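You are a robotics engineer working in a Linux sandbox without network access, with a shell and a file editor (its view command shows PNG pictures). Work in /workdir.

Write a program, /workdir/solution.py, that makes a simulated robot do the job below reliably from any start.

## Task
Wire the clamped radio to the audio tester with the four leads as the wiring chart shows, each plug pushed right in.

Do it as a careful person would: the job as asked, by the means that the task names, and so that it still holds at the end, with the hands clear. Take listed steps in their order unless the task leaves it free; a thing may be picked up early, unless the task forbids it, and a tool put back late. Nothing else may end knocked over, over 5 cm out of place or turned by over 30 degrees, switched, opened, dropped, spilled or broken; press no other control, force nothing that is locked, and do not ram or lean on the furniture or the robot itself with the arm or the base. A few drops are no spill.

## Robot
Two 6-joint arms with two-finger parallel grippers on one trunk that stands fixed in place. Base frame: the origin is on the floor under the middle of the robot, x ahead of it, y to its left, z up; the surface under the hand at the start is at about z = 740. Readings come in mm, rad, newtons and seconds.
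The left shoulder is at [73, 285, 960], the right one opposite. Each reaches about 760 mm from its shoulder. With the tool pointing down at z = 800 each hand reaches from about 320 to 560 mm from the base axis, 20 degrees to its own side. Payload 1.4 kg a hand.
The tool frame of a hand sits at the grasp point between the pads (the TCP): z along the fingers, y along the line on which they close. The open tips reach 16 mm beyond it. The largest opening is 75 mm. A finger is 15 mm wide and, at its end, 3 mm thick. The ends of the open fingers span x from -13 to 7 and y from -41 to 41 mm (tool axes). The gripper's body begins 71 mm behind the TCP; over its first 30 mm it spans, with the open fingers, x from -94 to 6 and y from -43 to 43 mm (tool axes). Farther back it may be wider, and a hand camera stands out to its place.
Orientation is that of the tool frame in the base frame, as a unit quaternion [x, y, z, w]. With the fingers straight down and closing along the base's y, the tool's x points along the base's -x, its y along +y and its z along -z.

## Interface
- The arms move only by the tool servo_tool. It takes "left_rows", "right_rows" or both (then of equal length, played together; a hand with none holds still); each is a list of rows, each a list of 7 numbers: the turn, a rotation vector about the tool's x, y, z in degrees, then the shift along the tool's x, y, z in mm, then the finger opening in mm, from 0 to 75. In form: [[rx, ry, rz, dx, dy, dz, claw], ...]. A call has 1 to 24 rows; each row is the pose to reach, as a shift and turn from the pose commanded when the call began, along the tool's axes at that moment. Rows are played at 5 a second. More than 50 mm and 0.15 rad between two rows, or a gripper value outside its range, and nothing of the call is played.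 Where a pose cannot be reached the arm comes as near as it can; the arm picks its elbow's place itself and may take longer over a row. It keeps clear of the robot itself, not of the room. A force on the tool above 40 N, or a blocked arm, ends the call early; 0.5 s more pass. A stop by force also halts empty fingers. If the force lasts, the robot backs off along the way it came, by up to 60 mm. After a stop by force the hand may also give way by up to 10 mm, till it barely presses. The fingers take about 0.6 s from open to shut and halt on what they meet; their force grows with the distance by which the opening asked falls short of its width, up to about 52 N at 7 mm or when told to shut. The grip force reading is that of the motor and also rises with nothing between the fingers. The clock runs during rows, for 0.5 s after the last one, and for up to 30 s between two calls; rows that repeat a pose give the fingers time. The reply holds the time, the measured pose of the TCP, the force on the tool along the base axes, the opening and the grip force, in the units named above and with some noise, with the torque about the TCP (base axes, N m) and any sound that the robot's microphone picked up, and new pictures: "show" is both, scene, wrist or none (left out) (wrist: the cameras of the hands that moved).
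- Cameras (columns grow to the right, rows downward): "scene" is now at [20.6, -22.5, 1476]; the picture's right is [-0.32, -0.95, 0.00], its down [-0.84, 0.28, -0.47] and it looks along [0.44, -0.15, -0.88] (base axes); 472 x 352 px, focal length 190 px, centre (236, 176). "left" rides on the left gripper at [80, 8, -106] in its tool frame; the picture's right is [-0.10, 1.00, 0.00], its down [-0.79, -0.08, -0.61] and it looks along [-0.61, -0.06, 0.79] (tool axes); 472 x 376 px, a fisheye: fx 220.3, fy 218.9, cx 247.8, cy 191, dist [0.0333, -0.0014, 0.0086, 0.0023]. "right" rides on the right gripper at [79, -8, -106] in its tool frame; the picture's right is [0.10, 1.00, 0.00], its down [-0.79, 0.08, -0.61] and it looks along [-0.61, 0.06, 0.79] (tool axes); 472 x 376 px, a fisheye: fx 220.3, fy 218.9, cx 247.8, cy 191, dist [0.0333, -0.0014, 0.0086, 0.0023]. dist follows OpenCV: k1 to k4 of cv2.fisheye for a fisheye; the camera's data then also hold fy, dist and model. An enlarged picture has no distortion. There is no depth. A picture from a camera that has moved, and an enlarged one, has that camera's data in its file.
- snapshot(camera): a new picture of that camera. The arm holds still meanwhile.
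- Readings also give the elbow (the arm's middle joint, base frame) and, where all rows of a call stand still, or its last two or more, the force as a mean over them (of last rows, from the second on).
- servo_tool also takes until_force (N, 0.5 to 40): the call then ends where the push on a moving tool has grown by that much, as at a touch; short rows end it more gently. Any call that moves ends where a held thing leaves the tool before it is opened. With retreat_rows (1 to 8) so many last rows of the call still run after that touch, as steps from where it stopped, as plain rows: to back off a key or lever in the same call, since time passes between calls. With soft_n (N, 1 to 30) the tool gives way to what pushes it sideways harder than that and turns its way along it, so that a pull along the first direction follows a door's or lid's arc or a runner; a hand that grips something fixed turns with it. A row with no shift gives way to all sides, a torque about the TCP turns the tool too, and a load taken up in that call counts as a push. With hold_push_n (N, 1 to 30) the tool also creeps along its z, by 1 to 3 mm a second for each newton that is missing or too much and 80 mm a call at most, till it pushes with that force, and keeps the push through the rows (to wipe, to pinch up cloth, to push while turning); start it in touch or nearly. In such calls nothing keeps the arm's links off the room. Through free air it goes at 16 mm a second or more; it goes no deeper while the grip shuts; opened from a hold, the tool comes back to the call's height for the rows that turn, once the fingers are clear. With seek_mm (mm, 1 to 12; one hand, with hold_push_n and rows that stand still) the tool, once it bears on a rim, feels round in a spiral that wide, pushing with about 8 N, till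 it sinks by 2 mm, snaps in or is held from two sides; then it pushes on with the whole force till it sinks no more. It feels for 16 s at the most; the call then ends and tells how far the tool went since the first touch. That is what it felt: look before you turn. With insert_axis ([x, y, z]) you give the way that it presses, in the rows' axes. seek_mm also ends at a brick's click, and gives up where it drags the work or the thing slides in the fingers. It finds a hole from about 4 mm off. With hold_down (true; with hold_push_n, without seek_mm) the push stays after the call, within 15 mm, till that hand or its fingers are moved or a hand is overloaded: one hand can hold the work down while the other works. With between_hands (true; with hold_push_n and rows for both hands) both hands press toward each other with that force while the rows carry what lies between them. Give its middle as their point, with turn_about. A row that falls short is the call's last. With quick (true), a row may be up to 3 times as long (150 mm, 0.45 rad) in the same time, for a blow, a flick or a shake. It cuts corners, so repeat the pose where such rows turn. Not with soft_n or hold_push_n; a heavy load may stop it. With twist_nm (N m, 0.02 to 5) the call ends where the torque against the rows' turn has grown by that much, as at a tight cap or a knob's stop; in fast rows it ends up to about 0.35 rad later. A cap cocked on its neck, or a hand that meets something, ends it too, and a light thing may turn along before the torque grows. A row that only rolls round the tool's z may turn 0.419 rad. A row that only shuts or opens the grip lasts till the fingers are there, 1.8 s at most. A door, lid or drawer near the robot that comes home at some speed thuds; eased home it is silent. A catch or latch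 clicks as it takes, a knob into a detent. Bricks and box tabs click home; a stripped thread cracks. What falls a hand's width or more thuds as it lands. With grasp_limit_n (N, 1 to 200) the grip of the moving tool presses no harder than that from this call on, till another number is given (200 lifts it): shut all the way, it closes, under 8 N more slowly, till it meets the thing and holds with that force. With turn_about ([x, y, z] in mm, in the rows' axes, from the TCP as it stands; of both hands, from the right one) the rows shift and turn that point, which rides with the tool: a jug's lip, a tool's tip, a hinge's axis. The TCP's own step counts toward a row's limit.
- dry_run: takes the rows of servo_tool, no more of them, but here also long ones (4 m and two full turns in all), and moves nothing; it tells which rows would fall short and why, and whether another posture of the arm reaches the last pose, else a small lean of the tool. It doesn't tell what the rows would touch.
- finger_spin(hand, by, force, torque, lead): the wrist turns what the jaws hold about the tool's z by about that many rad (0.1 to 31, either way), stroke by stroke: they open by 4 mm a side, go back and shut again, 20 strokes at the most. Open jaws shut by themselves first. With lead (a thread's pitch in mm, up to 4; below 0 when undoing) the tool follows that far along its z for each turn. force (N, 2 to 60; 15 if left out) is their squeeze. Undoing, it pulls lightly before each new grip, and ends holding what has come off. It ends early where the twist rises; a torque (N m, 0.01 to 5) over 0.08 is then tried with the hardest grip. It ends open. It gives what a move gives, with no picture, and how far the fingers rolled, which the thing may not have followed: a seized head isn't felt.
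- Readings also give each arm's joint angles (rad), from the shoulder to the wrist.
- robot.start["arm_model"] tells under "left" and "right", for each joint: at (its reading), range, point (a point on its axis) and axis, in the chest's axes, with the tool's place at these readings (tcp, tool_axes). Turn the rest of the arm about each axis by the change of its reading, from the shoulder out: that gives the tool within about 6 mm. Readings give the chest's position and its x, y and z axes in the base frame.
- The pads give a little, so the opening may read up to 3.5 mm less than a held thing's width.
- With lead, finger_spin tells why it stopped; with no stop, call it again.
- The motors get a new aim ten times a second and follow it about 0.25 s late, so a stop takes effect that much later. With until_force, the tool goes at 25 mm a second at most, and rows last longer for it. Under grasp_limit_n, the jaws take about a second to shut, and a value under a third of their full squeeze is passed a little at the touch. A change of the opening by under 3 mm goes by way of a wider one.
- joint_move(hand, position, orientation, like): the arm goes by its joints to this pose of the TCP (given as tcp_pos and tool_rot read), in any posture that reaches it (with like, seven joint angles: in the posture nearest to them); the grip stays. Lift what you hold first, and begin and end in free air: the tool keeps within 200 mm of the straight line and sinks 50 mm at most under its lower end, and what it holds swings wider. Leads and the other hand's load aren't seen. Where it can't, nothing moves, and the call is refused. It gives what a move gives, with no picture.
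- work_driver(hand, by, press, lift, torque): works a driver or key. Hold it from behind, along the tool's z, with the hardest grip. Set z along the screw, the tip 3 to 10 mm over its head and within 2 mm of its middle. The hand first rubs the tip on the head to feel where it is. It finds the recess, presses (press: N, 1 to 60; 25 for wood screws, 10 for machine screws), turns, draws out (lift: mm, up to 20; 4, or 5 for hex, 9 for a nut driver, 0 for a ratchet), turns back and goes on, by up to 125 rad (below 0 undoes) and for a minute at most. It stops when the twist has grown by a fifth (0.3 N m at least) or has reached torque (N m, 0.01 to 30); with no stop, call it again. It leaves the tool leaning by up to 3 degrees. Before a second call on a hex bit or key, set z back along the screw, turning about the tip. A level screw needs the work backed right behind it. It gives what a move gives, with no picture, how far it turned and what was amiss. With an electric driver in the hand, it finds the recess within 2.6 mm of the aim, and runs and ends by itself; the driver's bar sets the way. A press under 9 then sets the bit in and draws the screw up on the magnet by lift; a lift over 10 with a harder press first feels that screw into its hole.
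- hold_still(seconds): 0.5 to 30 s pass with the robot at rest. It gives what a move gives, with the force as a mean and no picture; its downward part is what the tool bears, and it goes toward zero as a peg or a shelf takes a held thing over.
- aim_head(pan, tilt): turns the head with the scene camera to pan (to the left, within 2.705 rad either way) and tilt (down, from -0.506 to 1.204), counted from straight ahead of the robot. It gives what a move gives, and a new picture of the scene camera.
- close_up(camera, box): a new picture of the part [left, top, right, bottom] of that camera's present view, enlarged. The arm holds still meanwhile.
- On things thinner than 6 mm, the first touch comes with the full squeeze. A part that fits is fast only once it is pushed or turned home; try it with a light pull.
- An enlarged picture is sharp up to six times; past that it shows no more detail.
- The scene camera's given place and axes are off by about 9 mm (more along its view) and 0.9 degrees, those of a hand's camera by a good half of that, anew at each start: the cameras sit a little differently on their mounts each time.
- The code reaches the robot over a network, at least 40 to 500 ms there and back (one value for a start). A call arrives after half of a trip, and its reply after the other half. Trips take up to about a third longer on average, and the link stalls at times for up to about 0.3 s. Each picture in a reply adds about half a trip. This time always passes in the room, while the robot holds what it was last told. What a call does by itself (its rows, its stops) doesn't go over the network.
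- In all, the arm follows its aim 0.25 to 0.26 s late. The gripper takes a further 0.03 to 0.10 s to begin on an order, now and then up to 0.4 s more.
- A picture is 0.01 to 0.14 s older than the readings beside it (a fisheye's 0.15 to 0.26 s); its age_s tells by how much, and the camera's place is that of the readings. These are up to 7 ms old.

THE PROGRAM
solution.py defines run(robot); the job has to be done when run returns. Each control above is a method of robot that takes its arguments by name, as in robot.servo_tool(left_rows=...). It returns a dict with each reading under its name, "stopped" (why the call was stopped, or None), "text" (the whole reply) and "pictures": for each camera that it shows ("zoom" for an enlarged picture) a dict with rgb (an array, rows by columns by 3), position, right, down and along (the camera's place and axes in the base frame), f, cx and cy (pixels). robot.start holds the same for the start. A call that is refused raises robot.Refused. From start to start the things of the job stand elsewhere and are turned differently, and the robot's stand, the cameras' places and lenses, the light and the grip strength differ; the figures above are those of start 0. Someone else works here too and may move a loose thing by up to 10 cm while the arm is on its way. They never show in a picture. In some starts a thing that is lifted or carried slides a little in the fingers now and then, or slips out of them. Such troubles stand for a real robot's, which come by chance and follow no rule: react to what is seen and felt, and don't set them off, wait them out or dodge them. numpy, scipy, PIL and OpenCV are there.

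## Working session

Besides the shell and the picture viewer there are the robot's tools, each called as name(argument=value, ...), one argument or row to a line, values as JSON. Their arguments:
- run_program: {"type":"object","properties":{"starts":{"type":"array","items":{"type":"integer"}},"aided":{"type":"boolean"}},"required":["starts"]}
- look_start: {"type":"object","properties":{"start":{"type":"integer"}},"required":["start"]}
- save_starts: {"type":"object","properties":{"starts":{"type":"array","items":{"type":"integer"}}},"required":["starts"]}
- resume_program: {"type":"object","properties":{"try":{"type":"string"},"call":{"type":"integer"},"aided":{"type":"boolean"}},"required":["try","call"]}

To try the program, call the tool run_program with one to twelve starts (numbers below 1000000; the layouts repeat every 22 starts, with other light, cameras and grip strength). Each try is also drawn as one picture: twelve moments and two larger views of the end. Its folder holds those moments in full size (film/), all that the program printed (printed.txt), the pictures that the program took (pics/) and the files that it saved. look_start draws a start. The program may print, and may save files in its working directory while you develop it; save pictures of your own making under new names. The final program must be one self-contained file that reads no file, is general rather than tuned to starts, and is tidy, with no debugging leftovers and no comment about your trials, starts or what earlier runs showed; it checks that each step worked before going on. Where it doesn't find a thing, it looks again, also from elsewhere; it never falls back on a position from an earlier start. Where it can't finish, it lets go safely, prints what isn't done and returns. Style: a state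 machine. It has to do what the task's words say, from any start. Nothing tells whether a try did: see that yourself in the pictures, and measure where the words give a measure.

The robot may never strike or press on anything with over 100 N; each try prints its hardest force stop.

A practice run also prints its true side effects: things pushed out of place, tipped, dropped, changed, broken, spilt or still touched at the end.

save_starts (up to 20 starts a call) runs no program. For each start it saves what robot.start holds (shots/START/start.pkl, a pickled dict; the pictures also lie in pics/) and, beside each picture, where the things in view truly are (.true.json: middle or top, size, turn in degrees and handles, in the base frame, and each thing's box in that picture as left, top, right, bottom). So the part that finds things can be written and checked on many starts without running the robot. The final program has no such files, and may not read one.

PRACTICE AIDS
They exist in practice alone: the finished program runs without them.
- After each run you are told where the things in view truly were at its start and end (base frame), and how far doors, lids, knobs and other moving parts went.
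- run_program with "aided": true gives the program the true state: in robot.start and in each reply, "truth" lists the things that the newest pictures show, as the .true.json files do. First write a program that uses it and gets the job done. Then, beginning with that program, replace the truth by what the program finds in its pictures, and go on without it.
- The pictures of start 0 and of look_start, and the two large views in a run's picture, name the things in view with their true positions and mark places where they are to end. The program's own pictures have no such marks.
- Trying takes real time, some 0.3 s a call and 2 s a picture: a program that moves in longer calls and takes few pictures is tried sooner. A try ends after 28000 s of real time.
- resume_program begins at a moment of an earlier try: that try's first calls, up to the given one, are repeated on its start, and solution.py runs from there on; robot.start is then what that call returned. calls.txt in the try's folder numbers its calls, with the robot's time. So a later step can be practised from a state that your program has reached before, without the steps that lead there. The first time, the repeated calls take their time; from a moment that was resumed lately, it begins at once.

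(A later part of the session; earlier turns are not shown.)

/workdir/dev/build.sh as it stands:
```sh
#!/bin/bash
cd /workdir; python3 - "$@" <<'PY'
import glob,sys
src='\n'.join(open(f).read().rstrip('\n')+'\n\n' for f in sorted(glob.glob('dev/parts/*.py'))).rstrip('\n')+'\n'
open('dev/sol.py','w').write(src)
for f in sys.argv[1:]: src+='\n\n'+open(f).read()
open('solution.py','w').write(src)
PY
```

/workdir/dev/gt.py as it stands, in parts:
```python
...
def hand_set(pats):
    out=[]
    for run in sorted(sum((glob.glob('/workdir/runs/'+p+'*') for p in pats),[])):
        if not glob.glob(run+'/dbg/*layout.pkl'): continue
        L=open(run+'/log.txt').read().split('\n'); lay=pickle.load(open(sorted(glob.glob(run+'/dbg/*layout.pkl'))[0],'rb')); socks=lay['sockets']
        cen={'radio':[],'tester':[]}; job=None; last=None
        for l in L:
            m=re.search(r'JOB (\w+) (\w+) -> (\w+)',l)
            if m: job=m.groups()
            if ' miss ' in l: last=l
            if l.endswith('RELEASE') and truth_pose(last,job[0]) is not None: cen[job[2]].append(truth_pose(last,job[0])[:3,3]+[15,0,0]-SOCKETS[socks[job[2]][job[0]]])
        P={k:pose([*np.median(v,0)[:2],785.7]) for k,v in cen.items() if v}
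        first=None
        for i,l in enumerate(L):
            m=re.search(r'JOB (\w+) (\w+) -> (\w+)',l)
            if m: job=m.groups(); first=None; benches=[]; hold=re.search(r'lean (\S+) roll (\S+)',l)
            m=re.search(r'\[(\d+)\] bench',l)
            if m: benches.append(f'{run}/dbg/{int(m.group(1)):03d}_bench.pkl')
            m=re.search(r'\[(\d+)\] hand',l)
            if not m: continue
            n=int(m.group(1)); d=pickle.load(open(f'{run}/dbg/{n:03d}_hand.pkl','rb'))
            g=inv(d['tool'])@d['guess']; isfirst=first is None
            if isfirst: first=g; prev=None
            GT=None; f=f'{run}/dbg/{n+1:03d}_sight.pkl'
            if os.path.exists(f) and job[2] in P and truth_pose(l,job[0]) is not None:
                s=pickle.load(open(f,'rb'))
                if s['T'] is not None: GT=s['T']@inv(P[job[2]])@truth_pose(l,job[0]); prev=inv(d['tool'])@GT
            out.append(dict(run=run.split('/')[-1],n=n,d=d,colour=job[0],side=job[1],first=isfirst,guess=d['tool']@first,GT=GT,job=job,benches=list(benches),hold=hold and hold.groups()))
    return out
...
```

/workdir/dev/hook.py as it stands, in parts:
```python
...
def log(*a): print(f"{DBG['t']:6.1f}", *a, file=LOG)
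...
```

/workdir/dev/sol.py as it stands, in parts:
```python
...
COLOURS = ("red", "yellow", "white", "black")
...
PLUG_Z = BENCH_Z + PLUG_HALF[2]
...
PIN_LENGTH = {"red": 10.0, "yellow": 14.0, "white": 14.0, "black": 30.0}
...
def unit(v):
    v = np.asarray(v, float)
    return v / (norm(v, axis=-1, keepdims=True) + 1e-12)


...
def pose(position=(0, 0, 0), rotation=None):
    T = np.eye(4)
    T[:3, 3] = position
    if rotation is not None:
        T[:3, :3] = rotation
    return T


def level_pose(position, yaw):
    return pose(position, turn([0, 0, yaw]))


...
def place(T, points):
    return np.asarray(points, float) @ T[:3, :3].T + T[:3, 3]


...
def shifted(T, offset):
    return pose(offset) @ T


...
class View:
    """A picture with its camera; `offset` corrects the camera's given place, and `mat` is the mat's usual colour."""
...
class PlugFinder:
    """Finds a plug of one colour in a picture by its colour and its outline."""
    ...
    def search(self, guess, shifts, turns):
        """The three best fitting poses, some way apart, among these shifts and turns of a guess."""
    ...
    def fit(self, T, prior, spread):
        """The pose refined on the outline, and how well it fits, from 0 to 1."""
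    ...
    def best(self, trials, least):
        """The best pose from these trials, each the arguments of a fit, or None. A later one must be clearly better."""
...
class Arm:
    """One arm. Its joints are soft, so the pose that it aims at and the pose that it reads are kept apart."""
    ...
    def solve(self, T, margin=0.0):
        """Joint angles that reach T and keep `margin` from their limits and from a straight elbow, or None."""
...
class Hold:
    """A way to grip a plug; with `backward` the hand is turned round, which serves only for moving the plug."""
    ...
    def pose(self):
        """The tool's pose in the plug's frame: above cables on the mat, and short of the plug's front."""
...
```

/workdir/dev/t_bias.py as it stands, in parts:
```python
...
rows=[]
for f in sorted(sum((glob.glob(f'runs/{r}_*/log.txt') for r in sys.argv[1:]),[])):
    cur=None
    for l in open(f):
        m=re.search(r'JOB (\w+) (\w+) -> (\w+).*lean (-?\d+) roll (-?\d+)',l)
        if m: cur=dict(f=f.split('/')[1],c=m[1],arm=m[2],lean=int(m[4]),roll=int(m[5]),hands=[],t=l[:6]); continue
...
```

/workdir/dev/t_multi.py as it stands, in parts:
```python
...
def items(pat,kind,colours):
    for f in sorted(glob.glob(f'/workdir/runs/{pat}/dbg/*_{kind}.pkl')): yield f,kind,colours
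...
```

View /workdir/tmp/a.png

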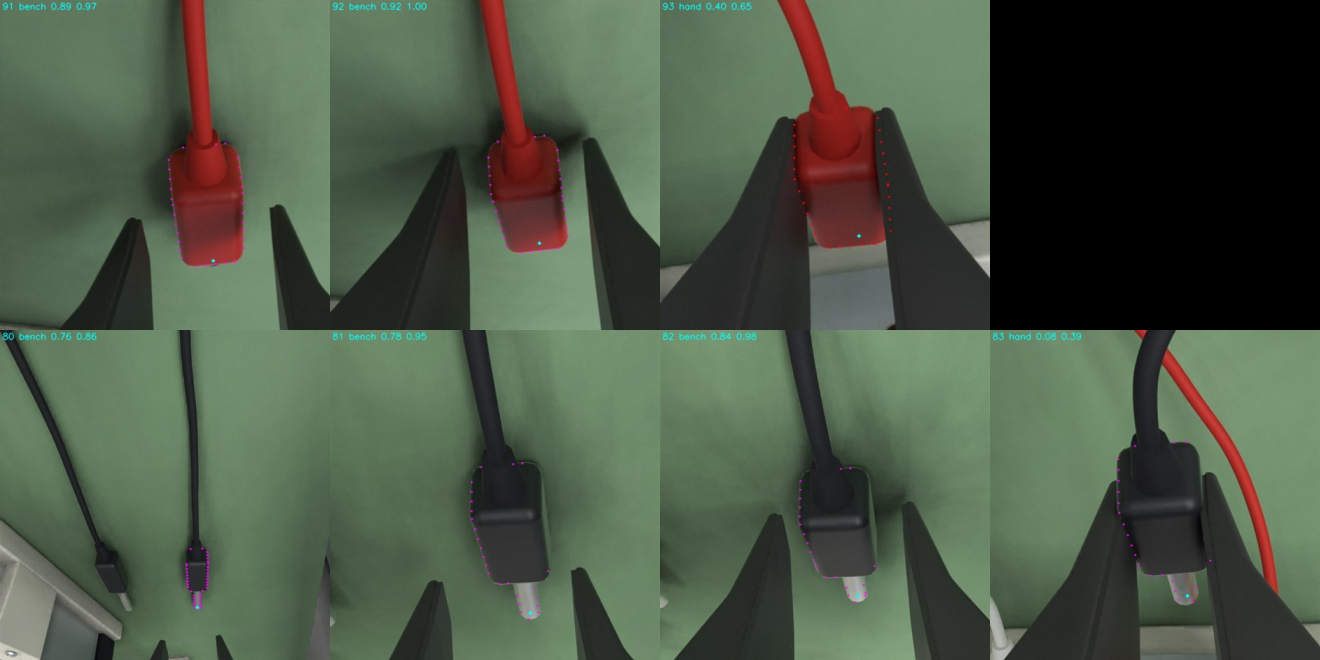

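```bash
cd /workdir && cat dev/base.py | head -40; cat > dev/t_hand2.py <<'E'
import re,glob,sys,pickle,os,numpy as np,cv2
sys.path.insert(0,'dev')
import sol as S
from sol import *
def load(d,n):
    f=glob.glob(f'{d}/dbg/{n:03d}_*.pkl')[0]; D=pickle.load(open(f,'rb'))
    v=View.__new__(View); v.__dict__.update(D['view']); v.image=cv2.GaussianBlur(v.rgb.astype(np.float32),(0,0),0.7); D['view']=v; return D
rows=[]
for f in sorted(sum((glob.glob(f'runs/{r}_*/log.txt') for r in sys.argv[1:]),[])):
    cur=None
    for l in open(f):
        m=re.search(r'JOB (\w+) (\w+) -> (\w+).*lean (-?\d+) roll (-?\d+)',l)
        if m: cur=dict(d=os.path.dirname(f),c=m[1],arm=m[2],lean=int(m[4]),hands=[]); continue
        if cur is None: continue
        m=re.search(r'\[(\d+)\] hand ',l)
        if m: cur['hands'].append(int(m[1]))
        m=re.search(r'\[(\d+)\] miss \[ *(-?[\d.]+) +(-?[\d.]+) +(-?[\d.]+) *\]',l)
        if m: cur['miss']=np.array([float(x) for x in m.groups()[1:]])
        if 'RELEASE' in l and len(cur['hands'])>=1: rows.append(cur); cur=None
V={'y.2':[2,.2,2,.003,.006,.003],'y.5':[2,.5,2,.003,.006,.003],'y1':[2,1,2,.003,.006,.003],'y1 d1':[1,1,1,.003,.006,.003],'y.5 d1':[1,.5,1,.003,.006,.003],'y1 d.6':[.6,1,.6,.003,.006,.003],'y1 d1 r':[1,1,1,.02,.006,.02]}
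out={k:[] for k in V}
for r in rows:
    last=load(r['d'],r['hands'][-1]); D=load(r['d'],r['hands'][0]); L=PIN_LENGTH[r['c']]
    if D['T'] is None or last['T'] is None: continue
    tip=[15+L,0,0]; G=inv(last['tool'])@last['T']; P=PlugFinder(D['view'],r['c']); guess=D['guess']
    across=np.cross(unit(place(inv(guess),P.view.origin)*[1,0,1]),[0,1,0])
    starts=list(P.search(guess,np.outer(np.arange(-8,8.1,0.5),across),np.zeros((1,3))))
    for k,sp in V.items():
        T=P.best(((T,T,sp) for T in starts),0.3); share=P.fit(T,T,[.01,.01,.01,1e-4,1e-4,1e-4])[1]
        d=place(inv(G)@inv(D['tool'])@T,tip)-tip
        out[k].append([*(r['miss']-[L,0,0]+d),share,COLOURS.index(r['c']),(inv(guess)@T)[1,3],r['arm']=='left'])
pickle.dump((rows,out),open('tmp/hand2.pkl','wb'))
for k,A in out.items():
    A=np.array(A); B=A.copy()
    for c in range(4): B[A[:,4]==c,:3]-=A[A[:,4]==c,:3].mean(0)
    print(f'{k:8s}',len(A),'rms',np.sqrt((A[:,:3]**2).mean(0)).round(2),'std by colour',B[:,:3].std(0).round(2),'max',np.abs(A[:,:3]).max(0).round(1),'fit %.2f min %.2f'%(A[:,3].mean(),A[:,3].min()),'n<.55',(A[:,3]<.55).sum(),'dy %.2f+-%.2f'%(A[:,5].mean(),A[:,5].std()))
E
bash dev/build.sh; time python3 dev/t_hand2.py 024 023
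```

```text
import numpy as np, cv2, pickle, os, time
from scipy.spatial.transform import Rotation as Rot
np.set_printoptions(precision=3, suppress=True, linewidth=200)
def unit(v):
    v=np.asarray(v,float); return v/np.linalg.norm(v)
def rotv(v): return Rot.from_rotvec(v).as_matrix()
def logr(R): return Rot.from_matrix(R).as_rotvec()
def frame(R,p):
    T=np.eye(4); T[:3,:3]=R; T[:3,3]=p; return T
def tool_rot(yaw,lean=0.,roll=0.):
    """pin along yaw, fingers leaning toward the pin by lean, rolled about the pin"""
    D=np.diag([-1.,1.,-1.])
    return rotv([0,0,yaw])@rotv([roll,0,0])@rotv([0,-lean,0])@D
class Kin:
    def __init__(s,start,side):
        m=start['arm_model'][side]; k=[0,1,3,4,5,6]
        s.at=np.array(m['at'])[k]; s.range=np.array(m['range'])[k]
        o=np.array(start['chest position'])
        s.pt=np.array(m['point'])[k]+o; s.ax=np.array([unit(a) for a in np.array(m['axis'])[k]])
        U,_,V=np.linalg.svd(np.array(m['tool_axes']).T)
        s.M=frame(U@V,np.array(m['tcp'])+o)
    def fk(s,q,jac=False):
        Rs=Rot.from_rotvec(s.ax*(np.asarray(q)-s.at)[:,None]).as_matrix()
        R=np.eye(3); t=np.zeros(3); P=[];A=[]
        for i in range(6):
            P.append(R@s.pt[i]+t); A.append(R@s.ax[i])
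            t=t+R@(s.pt[i]-Rs[i]@s.pt[i]); R=R@Rs[i]
        T=frame(R,t)@s.M
        if not jac: return T
        P=np.array(P);A=np.array(A)
        return T,np.vstack([np.cross(A,T[:3,3]-P).T,A.T]),P
    def ik(s,T,q0=None):
        q=np.array(s.at if q0 is None else q0,float)
        W=np.array([1,1,1,200,200,200.])
        for it in range(60):
            F,J,_=s.fk(q,True)
            e=np.r_[T[:3,3]-F[:3,3],logr(T[:3,:3]@F[:3,:3].T)]*W
            if np.linalg.norm(e)<0.01: break
            J=J*W[:,None]
            d=np.linalg.solve(J.T@J+np.eye(6)*4,J.T@e)
y.2      189 rms [1.21 0.48 0.71] std by colour [1.   0.45 0.66] max [2.9 1.4 2.3] fit 0.75 min 0.46 n<.55 4 dy 0.00+-0.15
y.5      189 rms [1.46 0.51 0.79] std by colour [1.18 0.48 0.73] max [6.7 1.4 3.2] fit 0.76 min 0.52 n<.55 3 dy 0.03+-0.26
y1       189 rms [1.54 0.52 0.82] std by colour [1.24 0.49 0.77] max [6.8 1.4 3.2] fit 0.76 min 0.53 n<.55 2 dy 0.05+-0.30
y1 d1    189 rms [1.54 0.51 0.84] std by colour [1.22 0.48 0.78] max [5.2 1.3 2.7] fit 0.75 min 0.49 n<.55 2 dy 0.00+-0.28
y.5 d1   189 rms [1.5  0.5  0.83] std by colour [1.18 0.47 0.77] max [5.1 1.4 2.8] fit 0.75 min 0.52 n<.55 3 dy -0.01+-0.26
y1 d.6   189 rms [1.65 0.55 0.99] std by colour [1.29 0.52 0.89] max [4.6 2.5 6. ] fit 0.75 min 0.44 n<.55 3 dy -0.01+-0.30
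y1 d1 r  189 rms [1.52 0.87 0.83] std by colour [1.18 0.79 0.78] max [4.7 3.7 2.7] fit 0.76 min 0.53 n<.55 2 dy 0.07+-0.32
real	1m57.953s
user	1m53.386s
sys	0m1.613s
```

```bash
cd /workdir && cat > dev/t_one.py <<'E'
import glob,sys,pickle,numpy as np,cv2
sys.path.insert(0,'dev')
from sol import *
def load(d,n):
    f=glob.glob(f'runs/{d}/dbg/{n:03d}_*.pkl')[0]; D=pickle.load(open(f,'rb'))
    v=View.__new__(View); v.__dict__.update(D['view']); v.image=cv2.GaussianBlur(v.rgb.astype(np.float32),(0,0),0.7); D['view']=v; return D
for a in sys.argv[1:]:
    d,n=a.split(':'); D=load(d,int(n)); P=PlugFinder(D['view'],D['colour']); guess=D['guess']
    across=np.cross(unit(place(inv(guess),P.view.origin)*[1,0,1]),[0,1,0])
    for T in P.search(guess,np.outer(np.arange(-8,8.1,0.5),across),np.zeros((1,3))):
        print(a,(inv(guess)@T)[:3,3].round(1),end=' -> ')
        for sp in ([2,.2,2,.003,.006,.003],[2,1,2,.003,.006,.003],[2,1,2,.03,.006,.03]):
            X,f=P.fit(T,T,sp); print((inv(guess)@X)[:3,3].round(1),round(f,2),end=' | ')
        print()
E
python3 dev/t_one.py 024_start149:93 024_start149:40 024_start149:69 024_start145:83; grep -h "offset" runs/024_start149/log.txt; grep " hand " runs/024_start149/log.txt | cut -c1-150
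```

```text
024_start149:93 [1.  0.  1.8] -> [ 1.5  0.1 -0. ] 0.49 | [ 2.5 -0.3 -0.6] 0.56 | [ 2.9 -0.6 -1.1] 0.63 | 
024_start149:93 [2.9 0.  5.3] -> [ 3.9 -0.3  9. ] 0.29 | [ 2.9 -1.1  6.8] 0.47 | [ 4.2 -1.   6.1] 0.5 | 
024_start149:93 [-1.2  0.  -2.2] -> [ 1.6  0.1 -0.1] 0.52 | [ 1.6 -1.3 -3.9] 0.52 | [ 0.8 -0.8 -2.5] 0.54 | 
024_start149:40 [1.2 0.  1.6] -> [4.5 0.  0.1] 0.74 | [3.1 0.  0.9] 0.69 | [ 2.7 -0.2  1.1] 0.74 | 
024_start149:40 [ 3.6 -0.   4.8] -> [6.5 0.1 3.7] 0.45 | [7.1 0.3 3.3] 0.52 | [ 6.4 -0.4  3.7] 0.48 | 
024_start149:40 [-1.2 -0.  -1.6] -> [ 0.5  0.  -2. ] 0.45 | [ 0.9  0.4 -3.7] 0.45 | [ 0.7 -0.  -1.7] 0.54 | 
024_start149:69 [1.6 0.  2.5] -> [3.7 0.1 0.9] 0.74 | [4.1 0.3 0.6] 0.71 | [3.1 0.1 1.1] 0.76 | 
024_start149:69 [3.8 0.  5.9] -> [6.  0.3 4.2] 0.58 | [6.5 0.4 4. ] 0.58 | [5.8 0.  4.3] 0.57 | 
024_start149:69 [-1.1  0.  -1.7] -> [-0.5  0.3 -1.3] 0.5 | [ 1.2  0.5 -1.8] 0.5 | [ 1.7  0.4 -2.6] 0.57 | 
024_start145:83 [ 1.2 -0.   2.2] -> [-3.3 -0.3  5. ] 0.74 | [-1.1 -0.8  3.9] 0.8 | [-0.9 -0.9  3.7] 0.78 | 
024_start145:83 [-1.2  0.  -2.2] -> [-3.3 -0.1 -3. ] 0.31 | [-0.3 -1.   0.6] 0.48 | [-1.8 -0.  -3.7] 0.36 | 
024_start145:83 [-3.6  0.  -6.6] -> [-4.1 -0.  -7.6] 0.23 | [-4.5 -0.  -7.5] 0.24 | [-3.9  1.  -7.8] 0.42 | 
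  10.9   [1] offset [ 1.8 -3.5 -4.1]
 445.2   [87] offset [ 5.5  6.2 -2.9]
  59.3   [8] hand  q 0.43 0.47 at [ 352.4 -281.9  818.8] -1 rel [ 0.1  0.1 -0.5 14.   0.5  0.1] [1.4 0.1] true 355 -283 818 yaw 1 tilt 66
 119.1   [19] hand  q 0.34 0.36 at [349.6 -26.4 824. ] 2 rel [0.8 0.1 0.9 0.  0.1 0. ] [1.3 2.8] true 355 -30 821 yaw 2 tilt 63
 180.0   [30] hand  q 0.35 0.47 at [ 354.3 -198.2  821.9] -1 rel [0.7 0.1 1.6 0.  1.6 0. ] [1.  0.7] true 358 -201 821 yaw -1 tilt 71
 237.5   [40] hand  q 0.30 0.60 at [354.5 -64.6 818.3] 1 rel [ 4.6  0.   0.5  0.  -0.9  0.1] [4.5 0.1] true 357 -67 817 yaw 3 tilt 76
 256.8   [47] hand  q 0.35 0.61 at [347.7 -71.  814.5] 0 rel [ 6.1  0.4  0.   0.1 -1.   0.3] [ 1.6 -0.5] true 350 -75 815 yaw 1 tilt 76
 286.6   [57] hand  q 0.40 0.74 at [354.5 -71.2 816.6] -0 rel [ 7.5  0.7 -1.   0.1 -1.1  0.3] [ 1.4 -1.1] true 356 -76 818 yaw 0 tilt 78
 346.5   [69] hand  q 0.35 0.64 at [351.5 -68.8 822.4] -0 rel [2.2 0.1 0.9 0.  3.4 0.1] [3.7 0.9] true 354 -72 822 yaw 0 tilt 79
 406.4   [80] hand  q 0.41 0.68 at [ 358.5 -242.9  820.7] -1 rel [-0.1  0.1 -0.8  0.   1.4 -0. ] [ 0.9 -0.7] true 360 -246 821 yaw -1 tilt 72
 471.0   [93] hand NONE q 0.40 0.65 at [351.6  52.2 823.8] 0 rel [ 5.4  0.1  2.5 -0.   0.2 -0.1] [ 1.6 -0.1] true 354 55 824 yaw -5 tilt 72
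 513.7   [98] hand  q 0.10 0.62 at [354.9  55.9 824.6] 0 rel [ 1.3  0.1  0.4 -0.   0.6 -0. ] [3.  1.3] true 357 59 825 yaw -4 tilt 76
 658.8   [112] hand  q 0.76 0.77 at [329.9  16.3 822.8] -0 rel [-0.2 -0.   1.4 -0.  -2.2  0. ] [-1.3  1.8] true 344 22 818 yaw -4 tilt 62
 783.4   [127] hand  q 0.68 0.64 at [ 338.7 -323.2  825.3] -0 rel [-1.6  0.2  0.7  0.  -0.   0.1] [-0.8  2.3] true 348 -323 822 yaw -90 tilt 70
 798.2   [132] hand  q 0.51 0.71 at [ 334.6 -322.5  817.2] -0 rel [-1.4  0.3  0.3  0.  -0.2  0.2] [ 0.3 -0.4] true 344 -324 815 yaw -91 tilt 69
```

```bash
cd /workdir && cat > dev/sheet.py <<'E'
import sys,glob,cv2,numpy as np
cols=int(sys.argv[1]); w=int(sys.argv[2]); ims=[]
for a in sys.argv[3:]:
    d,ns=a.split(':'); d=glob.glob(f'runs/{d}')[0] if '_' in d else sorted(glob.glob(f'runs/*_start{d}'))[-1]
    for n in ns.split(','):
        im=cv2.imread(glob.glob(f'{d}/dbg/{int(n):03d}_*.jpg')[0]); ims.append(cv2.resize(im,(w,int(im.shape[0]*w/im.shape[1])),interpolation=cv2.INTER_AREA))
h=max(i.shape[0] for i in ims); ims=[np.pad(i,((0,h-i.shape[0]),(0,0),(0,0))) for i in ims]
ims+=[np.zeros_like(ims[0])]*(-len(ims)%cols)
cv2.imwrite('tmp/a.png',np.vstack([np.hstack(ims[k:k+cols]) for k in range(0,len(ims),cols)]))
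E
python3 dev/sheet.py 3 520 142:67,70,72 149:104,106,108 153:90,92,94 135:4,6,83
```

```text
(no output)
```

View /workdir/tmp/a.png

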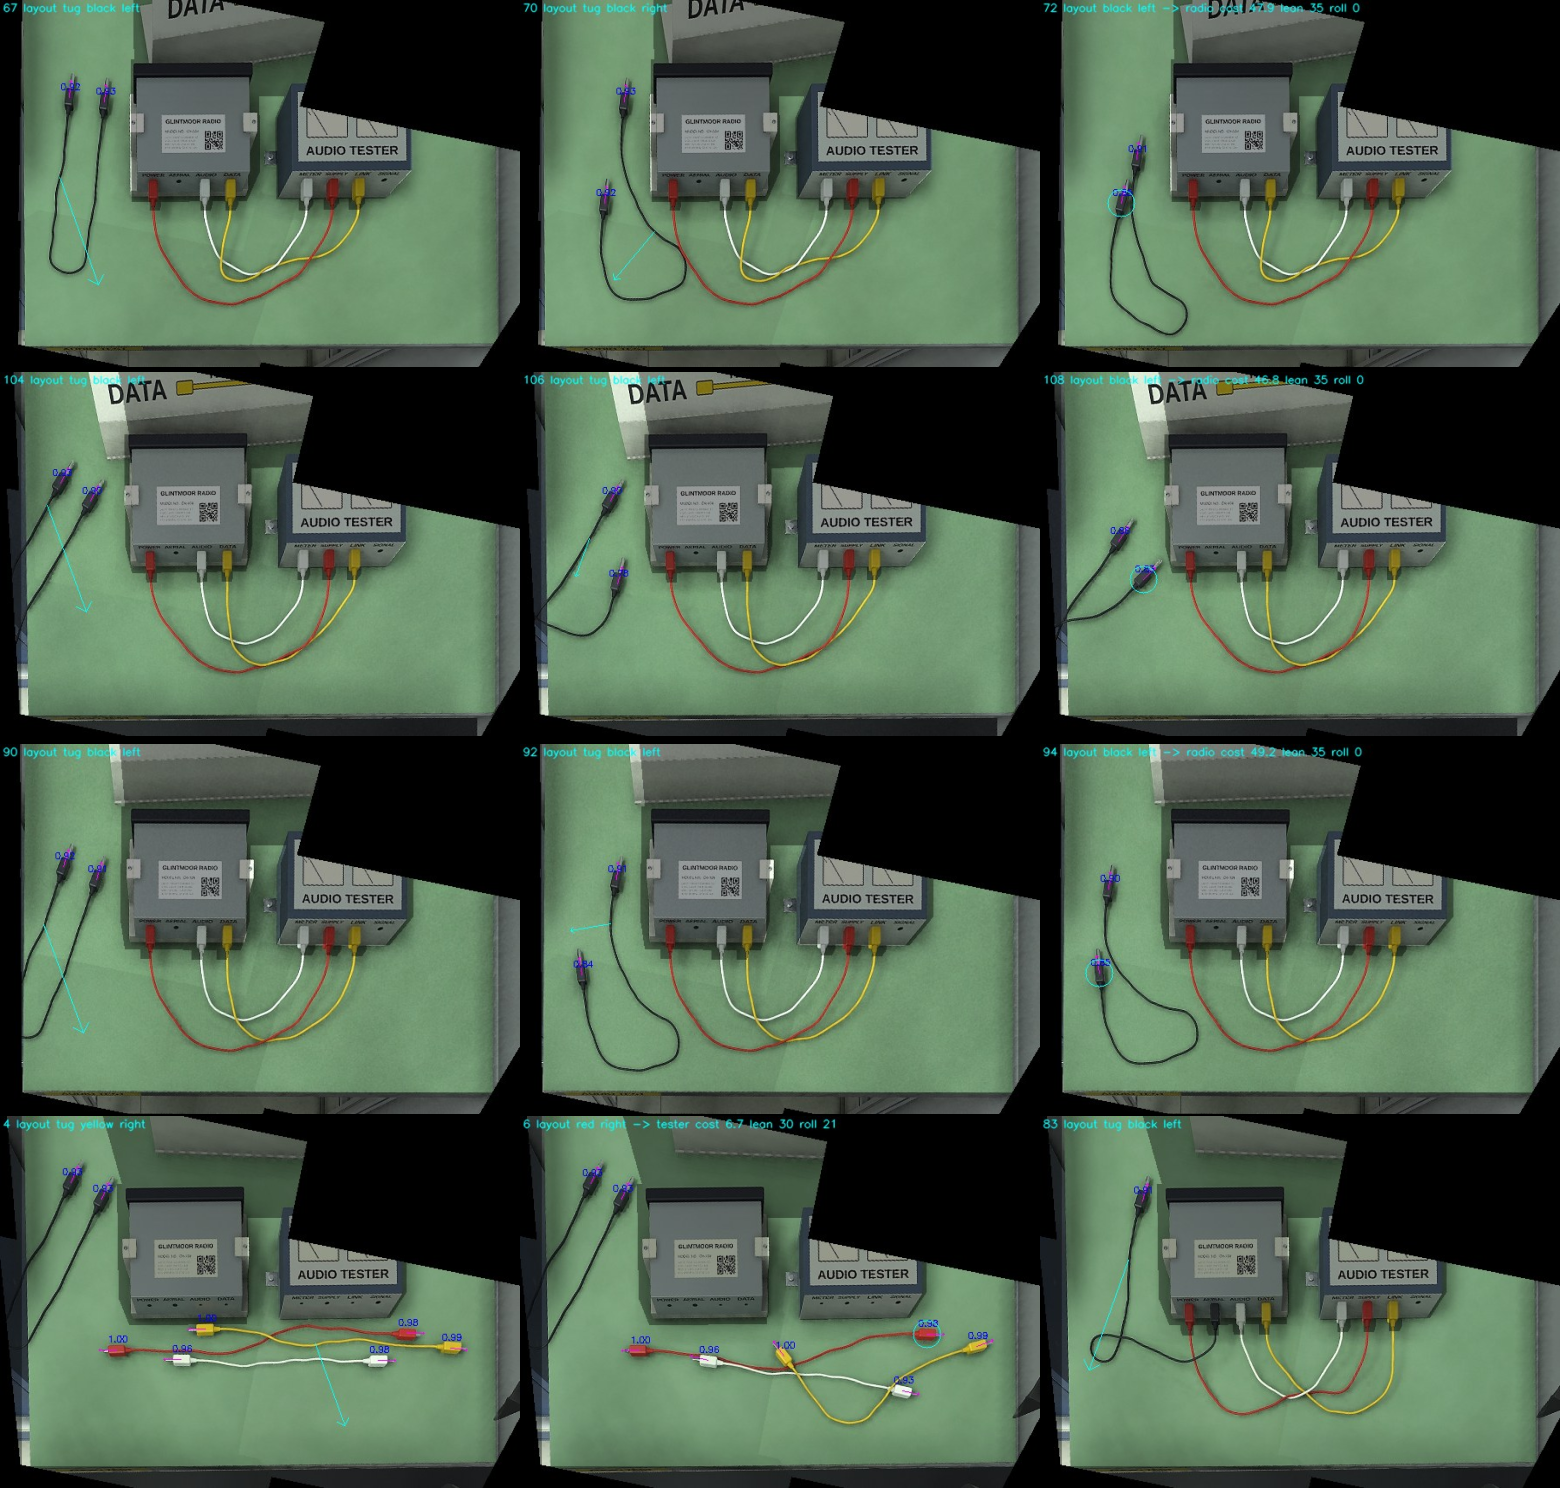

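```bash
cd /workdir && cat dev/parts/35_chart.py dev/parts/45_panel.py; cat dev/sub.py dev/build.sh; awk 'length>130 {print FILENAME": "FNR": "length}' dev/parts/*.py
```

```text
# ---------------------------------------------------------------- the wiring chart

def chart_bar(likeness):
    """The left and right end of the widest level bar in a colour's map, or None."""
    count, labels, boxes, _ = cv2.connectedComponentsWithStats((likeness > 0.5).astype(np.uint8))
    bars = [k for k in range(1, count) if boxes[k, 2] > max(12, 2 * boxes[k, 3])]
    if not bars:
        return None
    pixels = np.argwhere(labels == max(bars, key=lambda k: boxes[k, 4]))[:, ::-1].astype(float)
    middle = pixels.mean(0)
    way = np.linalg.svd(pixels - middle, full_matrices=False)[2][0]
    way *= np.sign(way[0])
    return middle + np.outer(np.percentile((pixels - middle) @ way, [1, 99]), way)


def chart_frame(view):
    """Maps (along, down) on the chart to pixels, in lengths of its red and yellow bars; or None."""
    maps = colour_maps(view.image, view.mat)
    red, yellow = chart_bar(maps["red"]), chart_bar(maps["yellow"])
    if red is None or yellow is None or not 0.7 < norm(red[1] - red[0]) / norm(yellow[1] - yellow[0]) < 1.4:
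        return None
    drop = (yellow - red)[:, 1].mean() / norm(red[1] - red[0])
    if abs(drop) < 0.15:
        return None
    warp = cv2.getPerspectiveTransform(np.float32([[0, 0], [1, 0], [0, drop], [1, drop]]), np.float32([*red, *yellow]))
    return (lambda spots: cv2.perspectiveTransform(np.float32(spots).reshape(-1, 1, 2), warp).reshape(np.shape(spots))), drop


def word_shape(marks):
    """A word's picture, cut to its ink and brought to one size."""
    strong = marks > 0.45 * np.percentile(marks, 98)
    rows, columns = np.nonzero(strong.mean(1) > 0.08)[0], np.nonzero(strong.sum(0) > 1)[0]
    word = cv2.resize(marks[rows[0]:rows[-1] + 1, columns[0]:columns[-1] + 1], (96, 20), interpolation=cv2.INTER_AREA)
    word = cv2.GaussianBlur(word, (0, 0), 1.5)
    return unit((word - word.mean()).ravel())


def read_chart(view):
    """For each colour, the shapes of the words left and right of its bar; or None."""
    frame = chart_frame(view)
    if frame is None:
        return None
    to_pixels, drop = frame
    along, down = np.arange(-0.72, 1.72, 0.01), np.arange(min(0, drop) - 0.8, max(0, drop) + 0.8, 0.01)
    sheet = pick(view.image, to_pixels(np.dstack(np.meshgrid(along, down))))
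    marks, grey = ink(sheet, 21), sheet.mean(2)
    caps = (np.abs(along - 0.07) < 0.04) | (np.abs(along - 0.93) < 0.04)
    shade = cv2.blur((grey[:, caps].mean(1) / np.median(grey[:, np.abs(along - 0.5) < 0.6], 1))[:, None], (1, 5))[:, 0]
    rows = {"red": np.abs(down).argmin(), "yellow": np.abs(down - drop).argmin()}
    beside = (np.abs(along + 0.25) < 0.2), (np.abs(along - 1.25) < 0.2)
    worded = np.minimum(*(cv2.blur(marks[:, part].mean(1)[:, None], (1, 7))[:, 0] for part in beside))
    lines = [row for row in range(12, len(down) - 12) if worded[row] == worded[row - 12:row + 13].max()
             and worded[row] > 0.5 * worded[rows["red"]] and min(abs(row - k) for k in rows.values()) > 14]
    barred = sorted(lines, key=lambda row: sum(abs(row - k) for k in rows.values()) + 1e3 * (
        marks[row - 4:row + 5, np.abs(along - 0.5) < 0.3].max(0).min() < 0.05))[:2]
    if len(barred) < 2:
        return None
    rows["black"], rows["white"] = sorted(barred, key=lambda row: shade[row])
    ends = to_pixels([[u, down[row]] for u in (-0.68, 1.68) for row in rows.values()])
    if (ends < 0).any() or (ends > view.size).any():
        return None
    return {colour: [word_shape(marks[row - 11:row + 12, part]) for part in (along < -0.04, along > 1.04)]
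            for colour, row in rows.items()}


def match_sockets(words, panel):
    """Each colour's socket on a panel, by the chart's words and the holes' sizes; or None if it is unclear."""
    side = UNITS.index(panel.name)
    labels = [word_shape(label) for label in panel.labels()]
    likeness = np.array([[words[colour][side] @ label for label in labels] for colour in COLOURS])
    unfit = np.abs(panel.bores() - 0.6 - np.array([[PIN_RADIUS[colour]] for colour in COLOURS]))
    sockets = linear_sum_assignment(np.maximum(unfit - 0.25, 0) - likeness)[1]
    panel.likeness = likeness
    return dict(zip(COLOURS, sockets)) if likeness[range(4), sockets].mean() > 0.45 else None
# ---------------------------------------------------------------- panels, seen from a hand

class Panel:
    """The front of a unit. Its labels and holes are learnt from one picture and tracked in later ones."""
    CELL, PATCH = 0.4, 12
    HALF_WIDTH, LOW, HIGH = 86.0, -8.0, 20.0
    SPREAD = np.array([30, 30, 30, 0.06, 0.06, 0.06])

    def __init__(self, name, T):
        self.name, self.pose = name, T
        self.marks = None
        self.patches = []
        half, foot, top = FACE[name]
        ys, zs = np.linspace(4 - half, half - 4, 40), np.linspace(foot + 4, top - 4, 10)
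        edges = ((corners([0], ys, [top]), [0, 0, 1]), (corners([0], ys, [foot]), [0, 0, -1]),
                 (corners([0], [half], zs), [0, 1, 0]), (corners([0], [-half], zs), [0, -1, 0]))
        self.rim = np.vstack([points for points, _ in edges])
        self.outward = np.vstack([np.tile(way, (len(points), 1)) for points, way in edges]).astype(float)

    def _ink(self, view, T, margin=0.0):
        grid = face_grid(T, self.CELL, self.HALF_WIDTH + margin, self.LOW - margin, self.HIGH + margin)
        return ink(view.colours(grid), int(11 / self.CELL)), grid

    def _point(self, row, column):
        return [0.0, self.HALF_WIDTH - column * self.CELL, self.HIGH - row * self.CELL]

    def learn(self, view, hidden):
        """Fits the pose to the four holes and the rim and keeps the face's marks; gives the pose as seen, or None."""
        pixels = find_holes(view, self.pose)
        if pixels is None:
            return None
        holes = point_misfit(view, SOCKETS, pixels)
        T = settle(self.pose, [(holes, 20)], self.pose, [200, 200, 200, 0.002, 0.002, 0.002])
        T = settle(T, [(holes, 0.2)], self.pose, self.SPREAD)
        for reach in (4, 2, 1):
            rim, _ = outline_misfit(view, T, self.rim, self.outward, reach, hidden)
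            T = settle(T, [(holes, 0.1), (rim, 0.3 + 0.2 * reach)], self.pose, self.SPREAD)
        self.marks, grid = self._ink(view, T)
        self.quality = np.abs(holes(T)).max(), (np.abs(rim(T)) < 0.6).mean()
        if self.quality[0] > 0.8 or pick(hidden, view.project(grid)).any() or not view.sees(grid).all():
            return None
        spots = [(y, LABEL_Z) for y in np.arange(-80, 81, 3.0)] + [(y, 0) for y in SOCKETS[:, 1]]
        boxes = [(round((self.HIGH - z) / self.CELL), round((self.HALF_WIDTH - y) / self.CELL)) for y, z in spots]
        self.patches = [box for box in boxes if (self._patch(self.marks, *box) > 0.25).mean() > 0.1]
        return T

    def _patch(self, marks, row, column, margin=0):
        return marks[row - self.PATCH:row + self.PATCH + 2 * margin + 1, column - self.PATCH:column + self.PATCH + 2 * margin + 1]

    def _likeness(self, view, T, hidden, reach):
        """For each patch, how well its visible part matches at each shift up to `reach`."""
        cells = round(reach / self.CELL)
        marks, grid = self._ink(view, T, cells * self.CELL)
        clear = ((pick(hidden, view.project(grid)) == 0) & view.sees(grid)).astype(np.float32)
        return [correlation(self._patch(marks, *box, cells), self._patch(clear, *box, cells), self._patch(self.marks, *box))
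                for box in self.patches], cells

    def track(self, view, hidden, guess, reach):
        """The pose as seen in this picture, looked for within `reach` of a guess, or None."""
        maps, cells = self._likeness(view, guess, hidden, reach)
        votes = sum(cv2.dilate(np.maximum(match - 0.6, 0) ** 2, disc(reach / 4)) for match in maps)
        row, column = np.unravel_index(cv2.GaussianBlur(votes, (0, 0), 2).argmax(), votes.shape)
        T = guess @ pose([0, (cells - column) * self.CELL, (cells - row) * self.CELL])
        spread = np.repeat([0.5, 0.002], 3) * reach
        for near in (min(6, reach / 2), 2.8, 1.6):
            maps, cells = self._likeness(view, T, hidden, near)
            points, seen = [], []
            for (row, column), match in zip(self.patches, maps):
                down, right = np.unravel_index(match.argmax(), match.shape)
                around = match[max(down - 1, 0):down + 2, max(right - 1, 0):right + 2]
                if match.max() > 0.75 and around.shape == (3, 3) and around.all():
                    points.append(self._point(row, column))
                    seen.append(self._point(row + down - cells + peak(around[:, 1]), column + right - cells + peak(around[1])))
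            if len(points) < 4:
                return None
            marks = point_misfit(view, np.array(points), view.project(place(T, seen)))
            T = settle(T, [(marks, 0.15 * near)], guess, spread)
            rim, _ = outline_misfit(view, T, self.rim, self.outward, 0.6 * near, hidden)
            T = settle(T, [(marks, 0.15 * near), (rim, 0.3 * near)], guess, spread)
        agree = (norm(marks(T).reshape(-1, 2), axis=1) < 0.6).sum()
        edge = (np.abs(rim(T)) < 0.6).sum()
        self.quality = agree, len(points), edge, len(rim(T))
        self.used = np.array(points)
        return T if agree >= max(4, 0.6 * len(points)) and agree + edge / 3 >= 11 else None

    def labels(self):
        """The four labels' pictures, from left to right."""
        rows = np.s_[:round((self.HIGH - LABEL_Z + 5) / self.CELL)]
        middles = np.round((self.HALF_WIDTH - SOCKETS[:, 1]) / self.CELL).astype(int)
        return [self.marks[rows, middle - 51:middle + 52] for middle in middles]

    def bores(self):
        """The four holes' radii, from left to right."""
        row = round(self.HIGH / self.CELL)
        holes = [self.marks[row - 14:row + 15, middle - 14:middle + 15]
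                 for middle in np.round((self.HALF_WIDTH - SOCKETS[:, 1]) / self.CELL).astype(int)]
        return np.array([np.sqrt((hole > 0.5 * hole.max()).sum() / np.pi) * self.CELL for hole in holes])


def correlation(picture, clear, patch):
    """How well a patch matches the clear part of a picture at each shift; 0 where too little of it is clear."""
    def sums(a, b):
        return cv2.matchTemplate(a, b, cv2.TM_CCORR)

    ones, shown = np.ones_like(patch), picture * clear
    count = np.maximum(sums(clear, ones), 1)
    mine, its = sums(shown, ones), sums(clear, patch)
    scatter = (sums(shown ** 2, ones) - mine ** 2 / count) * (sums(clear, patch ** 2) - its ** 2 / count)
    enough = (count > 0.6 * patch.size) & (its > 0.6 * patch.sum())
    return enough * (sums(shown, patch) - mine * its / count) / np.sqrt(np.maximum(scatter, 1e-2))


def peak(values):
    """Where the parabola through three values peaks, counted from the middle one."""
    return float(np.clip(0.5 * (values[0] - values[2]) / min(values[0] - 2 * values[1] + values[2], -1e-6), -1, 1))
def sub(p,*pairs):
    p=p if '/' in p else '/workdir/dev/parts/'+p+'.py'
    s=open(p).read()
    for a,b in pairs:
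        assert s.count(a)==1,(p,a,s.count(a)); s=s.replace(a,b)
    open(p,'w').write(s)
#!/bin/bash
cd /workdir; python3 - "$@" <<'PY'
import glob,sys
src='\n'.join(open(f).read().rstrip('\n')+'\n\n' for f in sorted(glob.glob('dev/parts/*.py'))).rstrip('\n')+'\n'
open('dev/sol.py','w').write(src)
for f in sys.argv[1:]: src+='\n\n'+open(f).read()
open('solution.py','w').write(src)
PY
dev/parts/30_scene.py: 17: 131
dev/parts/60_plan.py: 182: 144
dev/parts/60_plan.py: 202: 140
dev/parts/60_plan.py: 272: 132
dev/parts/70_machine.py: 126: 131
```

```bash
cd /workdir && sed -n 1,30p dev/t_plan2.py; ls shots | head -30; cat > /tmp/t1.py <<'E'
import glob,sys,pickle,numpy as np,cv2
sys.path.insert(0,'dev')
from sol import *
np.set_printoptions(precision=2,suppress=True)
class R: start=pickle.load(open('shots/0/start.pkl','rb'))
arm=Arm(R,'left'); print(arm.limits)
D=pickle.load(open('runs/024_start132/dbg/082_bench.pkl','rb'))
held=inv(D['tool'])@D['T']; along, across = unit(held[:3, 0] * [1, 0, 1]), [0, np.sign(held[1, 1]), 0]
grip=pose(held[:3, 3] * [1, 0, 1], np.column_stack([along, across, np.cross(along, across)]))
spot=level_pose([364.2,-179,PLUG_Z],0)
for name,tool in (('plan',spot@Hold(np.radians(30)).pose),('real',spot@inv(grip))):
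    for h in (0,18,35,50,65,75): print(name,h,arm.solve(shifted(tool,[0,0,h])))
E
python3 /tmp/t1.py
```

```text
import sys; sys.path.insert(0,'/workdir/dev')
from t_track import *
class FakeRobot:
    def __init__(s,n): s.start=pickle.load(open(f'/workdir/shots/{n%22}/start.pkl','rb'))
def load_plan(f):
    d=pickle.load(open(f,'rb')); n=int(f.split('start')[1].split('/')[0]); R=FakeRobot(n)
    arms=[Arm(R,s) for s in ('right','left')]; b=Bench(*d['layout']['bench'])
    L=Layout.__new__(Layout); L.bench=b; L.rgb=d['layout']['rgb']; L.seen=d['layout']['seen']
    maps=colour_maps(L.rgb,np.array(MAT_RGB)); L.maps={c:(maps[c]*L.seen).astype(np.float32) for c in COLOURS}; L.bare=np.clip(maps["mat"]+maps["red"]+maps["yellow"],0,1).astype(np.float32)
    W=Workplace(b,{k:Panel(k,T) for k,T in d['panels'].items()}); W.sockets=d['sockets']; W.seated=d['seated']
    return Planner(W,L,arms)
def tell(j):
    if j is None: return 'None'
    s=f'{type(j).__name__} {j.cost:.1f} {j.colour} {j.unit} {j.arm.side} '
    if isinstance(j,Tug): return s+f'{j.tool[:2,3].round()} by {j.pull[:2].round()}'
    s+=f'at {j.plug[:2,3].round()} {np.degrees(heading(j.plug)):.0f} lean {np.degrees(j.hold.lean):.0f} roll {np.degrees(j.hold.roll):.0f}'+' back'*j.hold.backward
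    return s+('' if j.spot is None else f' spot {j.spot[:2,3].round()} {np.degrees(heading(j.spot)):.0f}')
if __name__=='__main__':
    run=glob.glob('/workdir/runs/'+sys.argv[1]+'*')[0]
    for n in sys.argv[2:]:
        P=load_plan(f'{run}/dbg/{int(n):03d}_layout.pkl'); t=time.time(); j=P.choose()
        print(n,tell(j),'face %.0f'%P.work.face_x,'%.1fs'%(time.time()-t))
0
1
10
11
12
13
14
15
16
17
18
19
2
20
21
3
4
5
6
7
8
9
[[-2.58  3.02]
 [-1.54  2.06]
 [ 0.03  3.05]
 [-1.54  1.54]
 [ 0.03  3.11]
 [-2.06  2.06]]
plan 0 [1.09 1.27 0.69 0.92 2.03 1.03]
plan 18 [1.09 1.25 0.66 0.97 2.03 1.03]
plan 35 [1.09 1.24 0.61 1.03 2.03 1.03]
plan 50 [1.09 1.24 0.56 1.08 2.03 1.03]
plan 65 [1.09 1.25 0.48 1.15 2.03 1.03]
plan 75 [1.09 1.27 0.39 1.21 2.03 1.03]
real 0 [1.07 1.37 0.47 1.07 1.96 1.02]
real 18 [1.07 1.37 0.4  1.14 1.96 1.02]
real 35 None
real 50 None
real 65 None
real 75 None
```

```bash
cd /workdir && cat dev/t_tug.py; python3 dev/t_tug.py 023_start101:113 023_start101:115 023_start101:117 023_start113:108 2>&1 | tail
```

```text
import sys; sys.path.insert(0,'/workdir/dev')
from t_plan2 import *
ims=[]
for a in sys.argv[1:]:
    r,n=a.split(':'); run=glob.glob('/workdir/runs/'+r+'*')[0]
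    P=load_plan(f'{run}/dbg/{int(n):03d}_layout.pkl'); L=P.layout; last=[]
    st=L.strand
    def rec(*a,**k):
        r=st(*a,**k); last.append(r); return r
    L.strand=rec
    t=time.time(); j=P.choose(); print(a,tell(j),'%.1fs'%(time.time()-t))
    im=L.rgb.copy(); im[~L.seen]//=2
    if last:
        for p,x in zip(*last[-1][:2]):
            c=L.bench.cells(p).astype(int); im[c[1],c[0]]=(255,int(min(255,x/1.5)),0)
    pt=lambda T: tuple(int(x) for x in L.bench.cells(T[:3,3]))
    if isinstance(j,Tug): cv2.arrowedLine(im,pt(j.tool),pt(shifted(j.tool,j.pull)),(0,255,255),1)
    elif j: cv2.circle(im,pt(j.plug),16,(0,255,255),1)
    im=cv2.resize(im[:,:300],(375,535)); cv2.putText(im,a,(3,13),0,.5,(0,255,255),1); ims.append(im)
while len(ims)%4: ims.append(ims[0]*0)
cv2.imwrite('tmp/a.png',np.vstack([np.hstack(ims[k:k+4]) for k in range(0,len(ims),4)])[:,:,::-1])
023_start101:113 Job 54.6 black tester left at [593. 225.] 0 lean 25 roll -21 spot [ 344. -211.] -34 0.9s
023_start101:115 Tug 48.0 black tester left [376. 126.] by [-12. -69.] 1.5s
023_start101:117 None 1.2s
023_start113:108 Job 46.5 black radio left at [459. 213.] -6 lean 35 roll 0 1.6s
```

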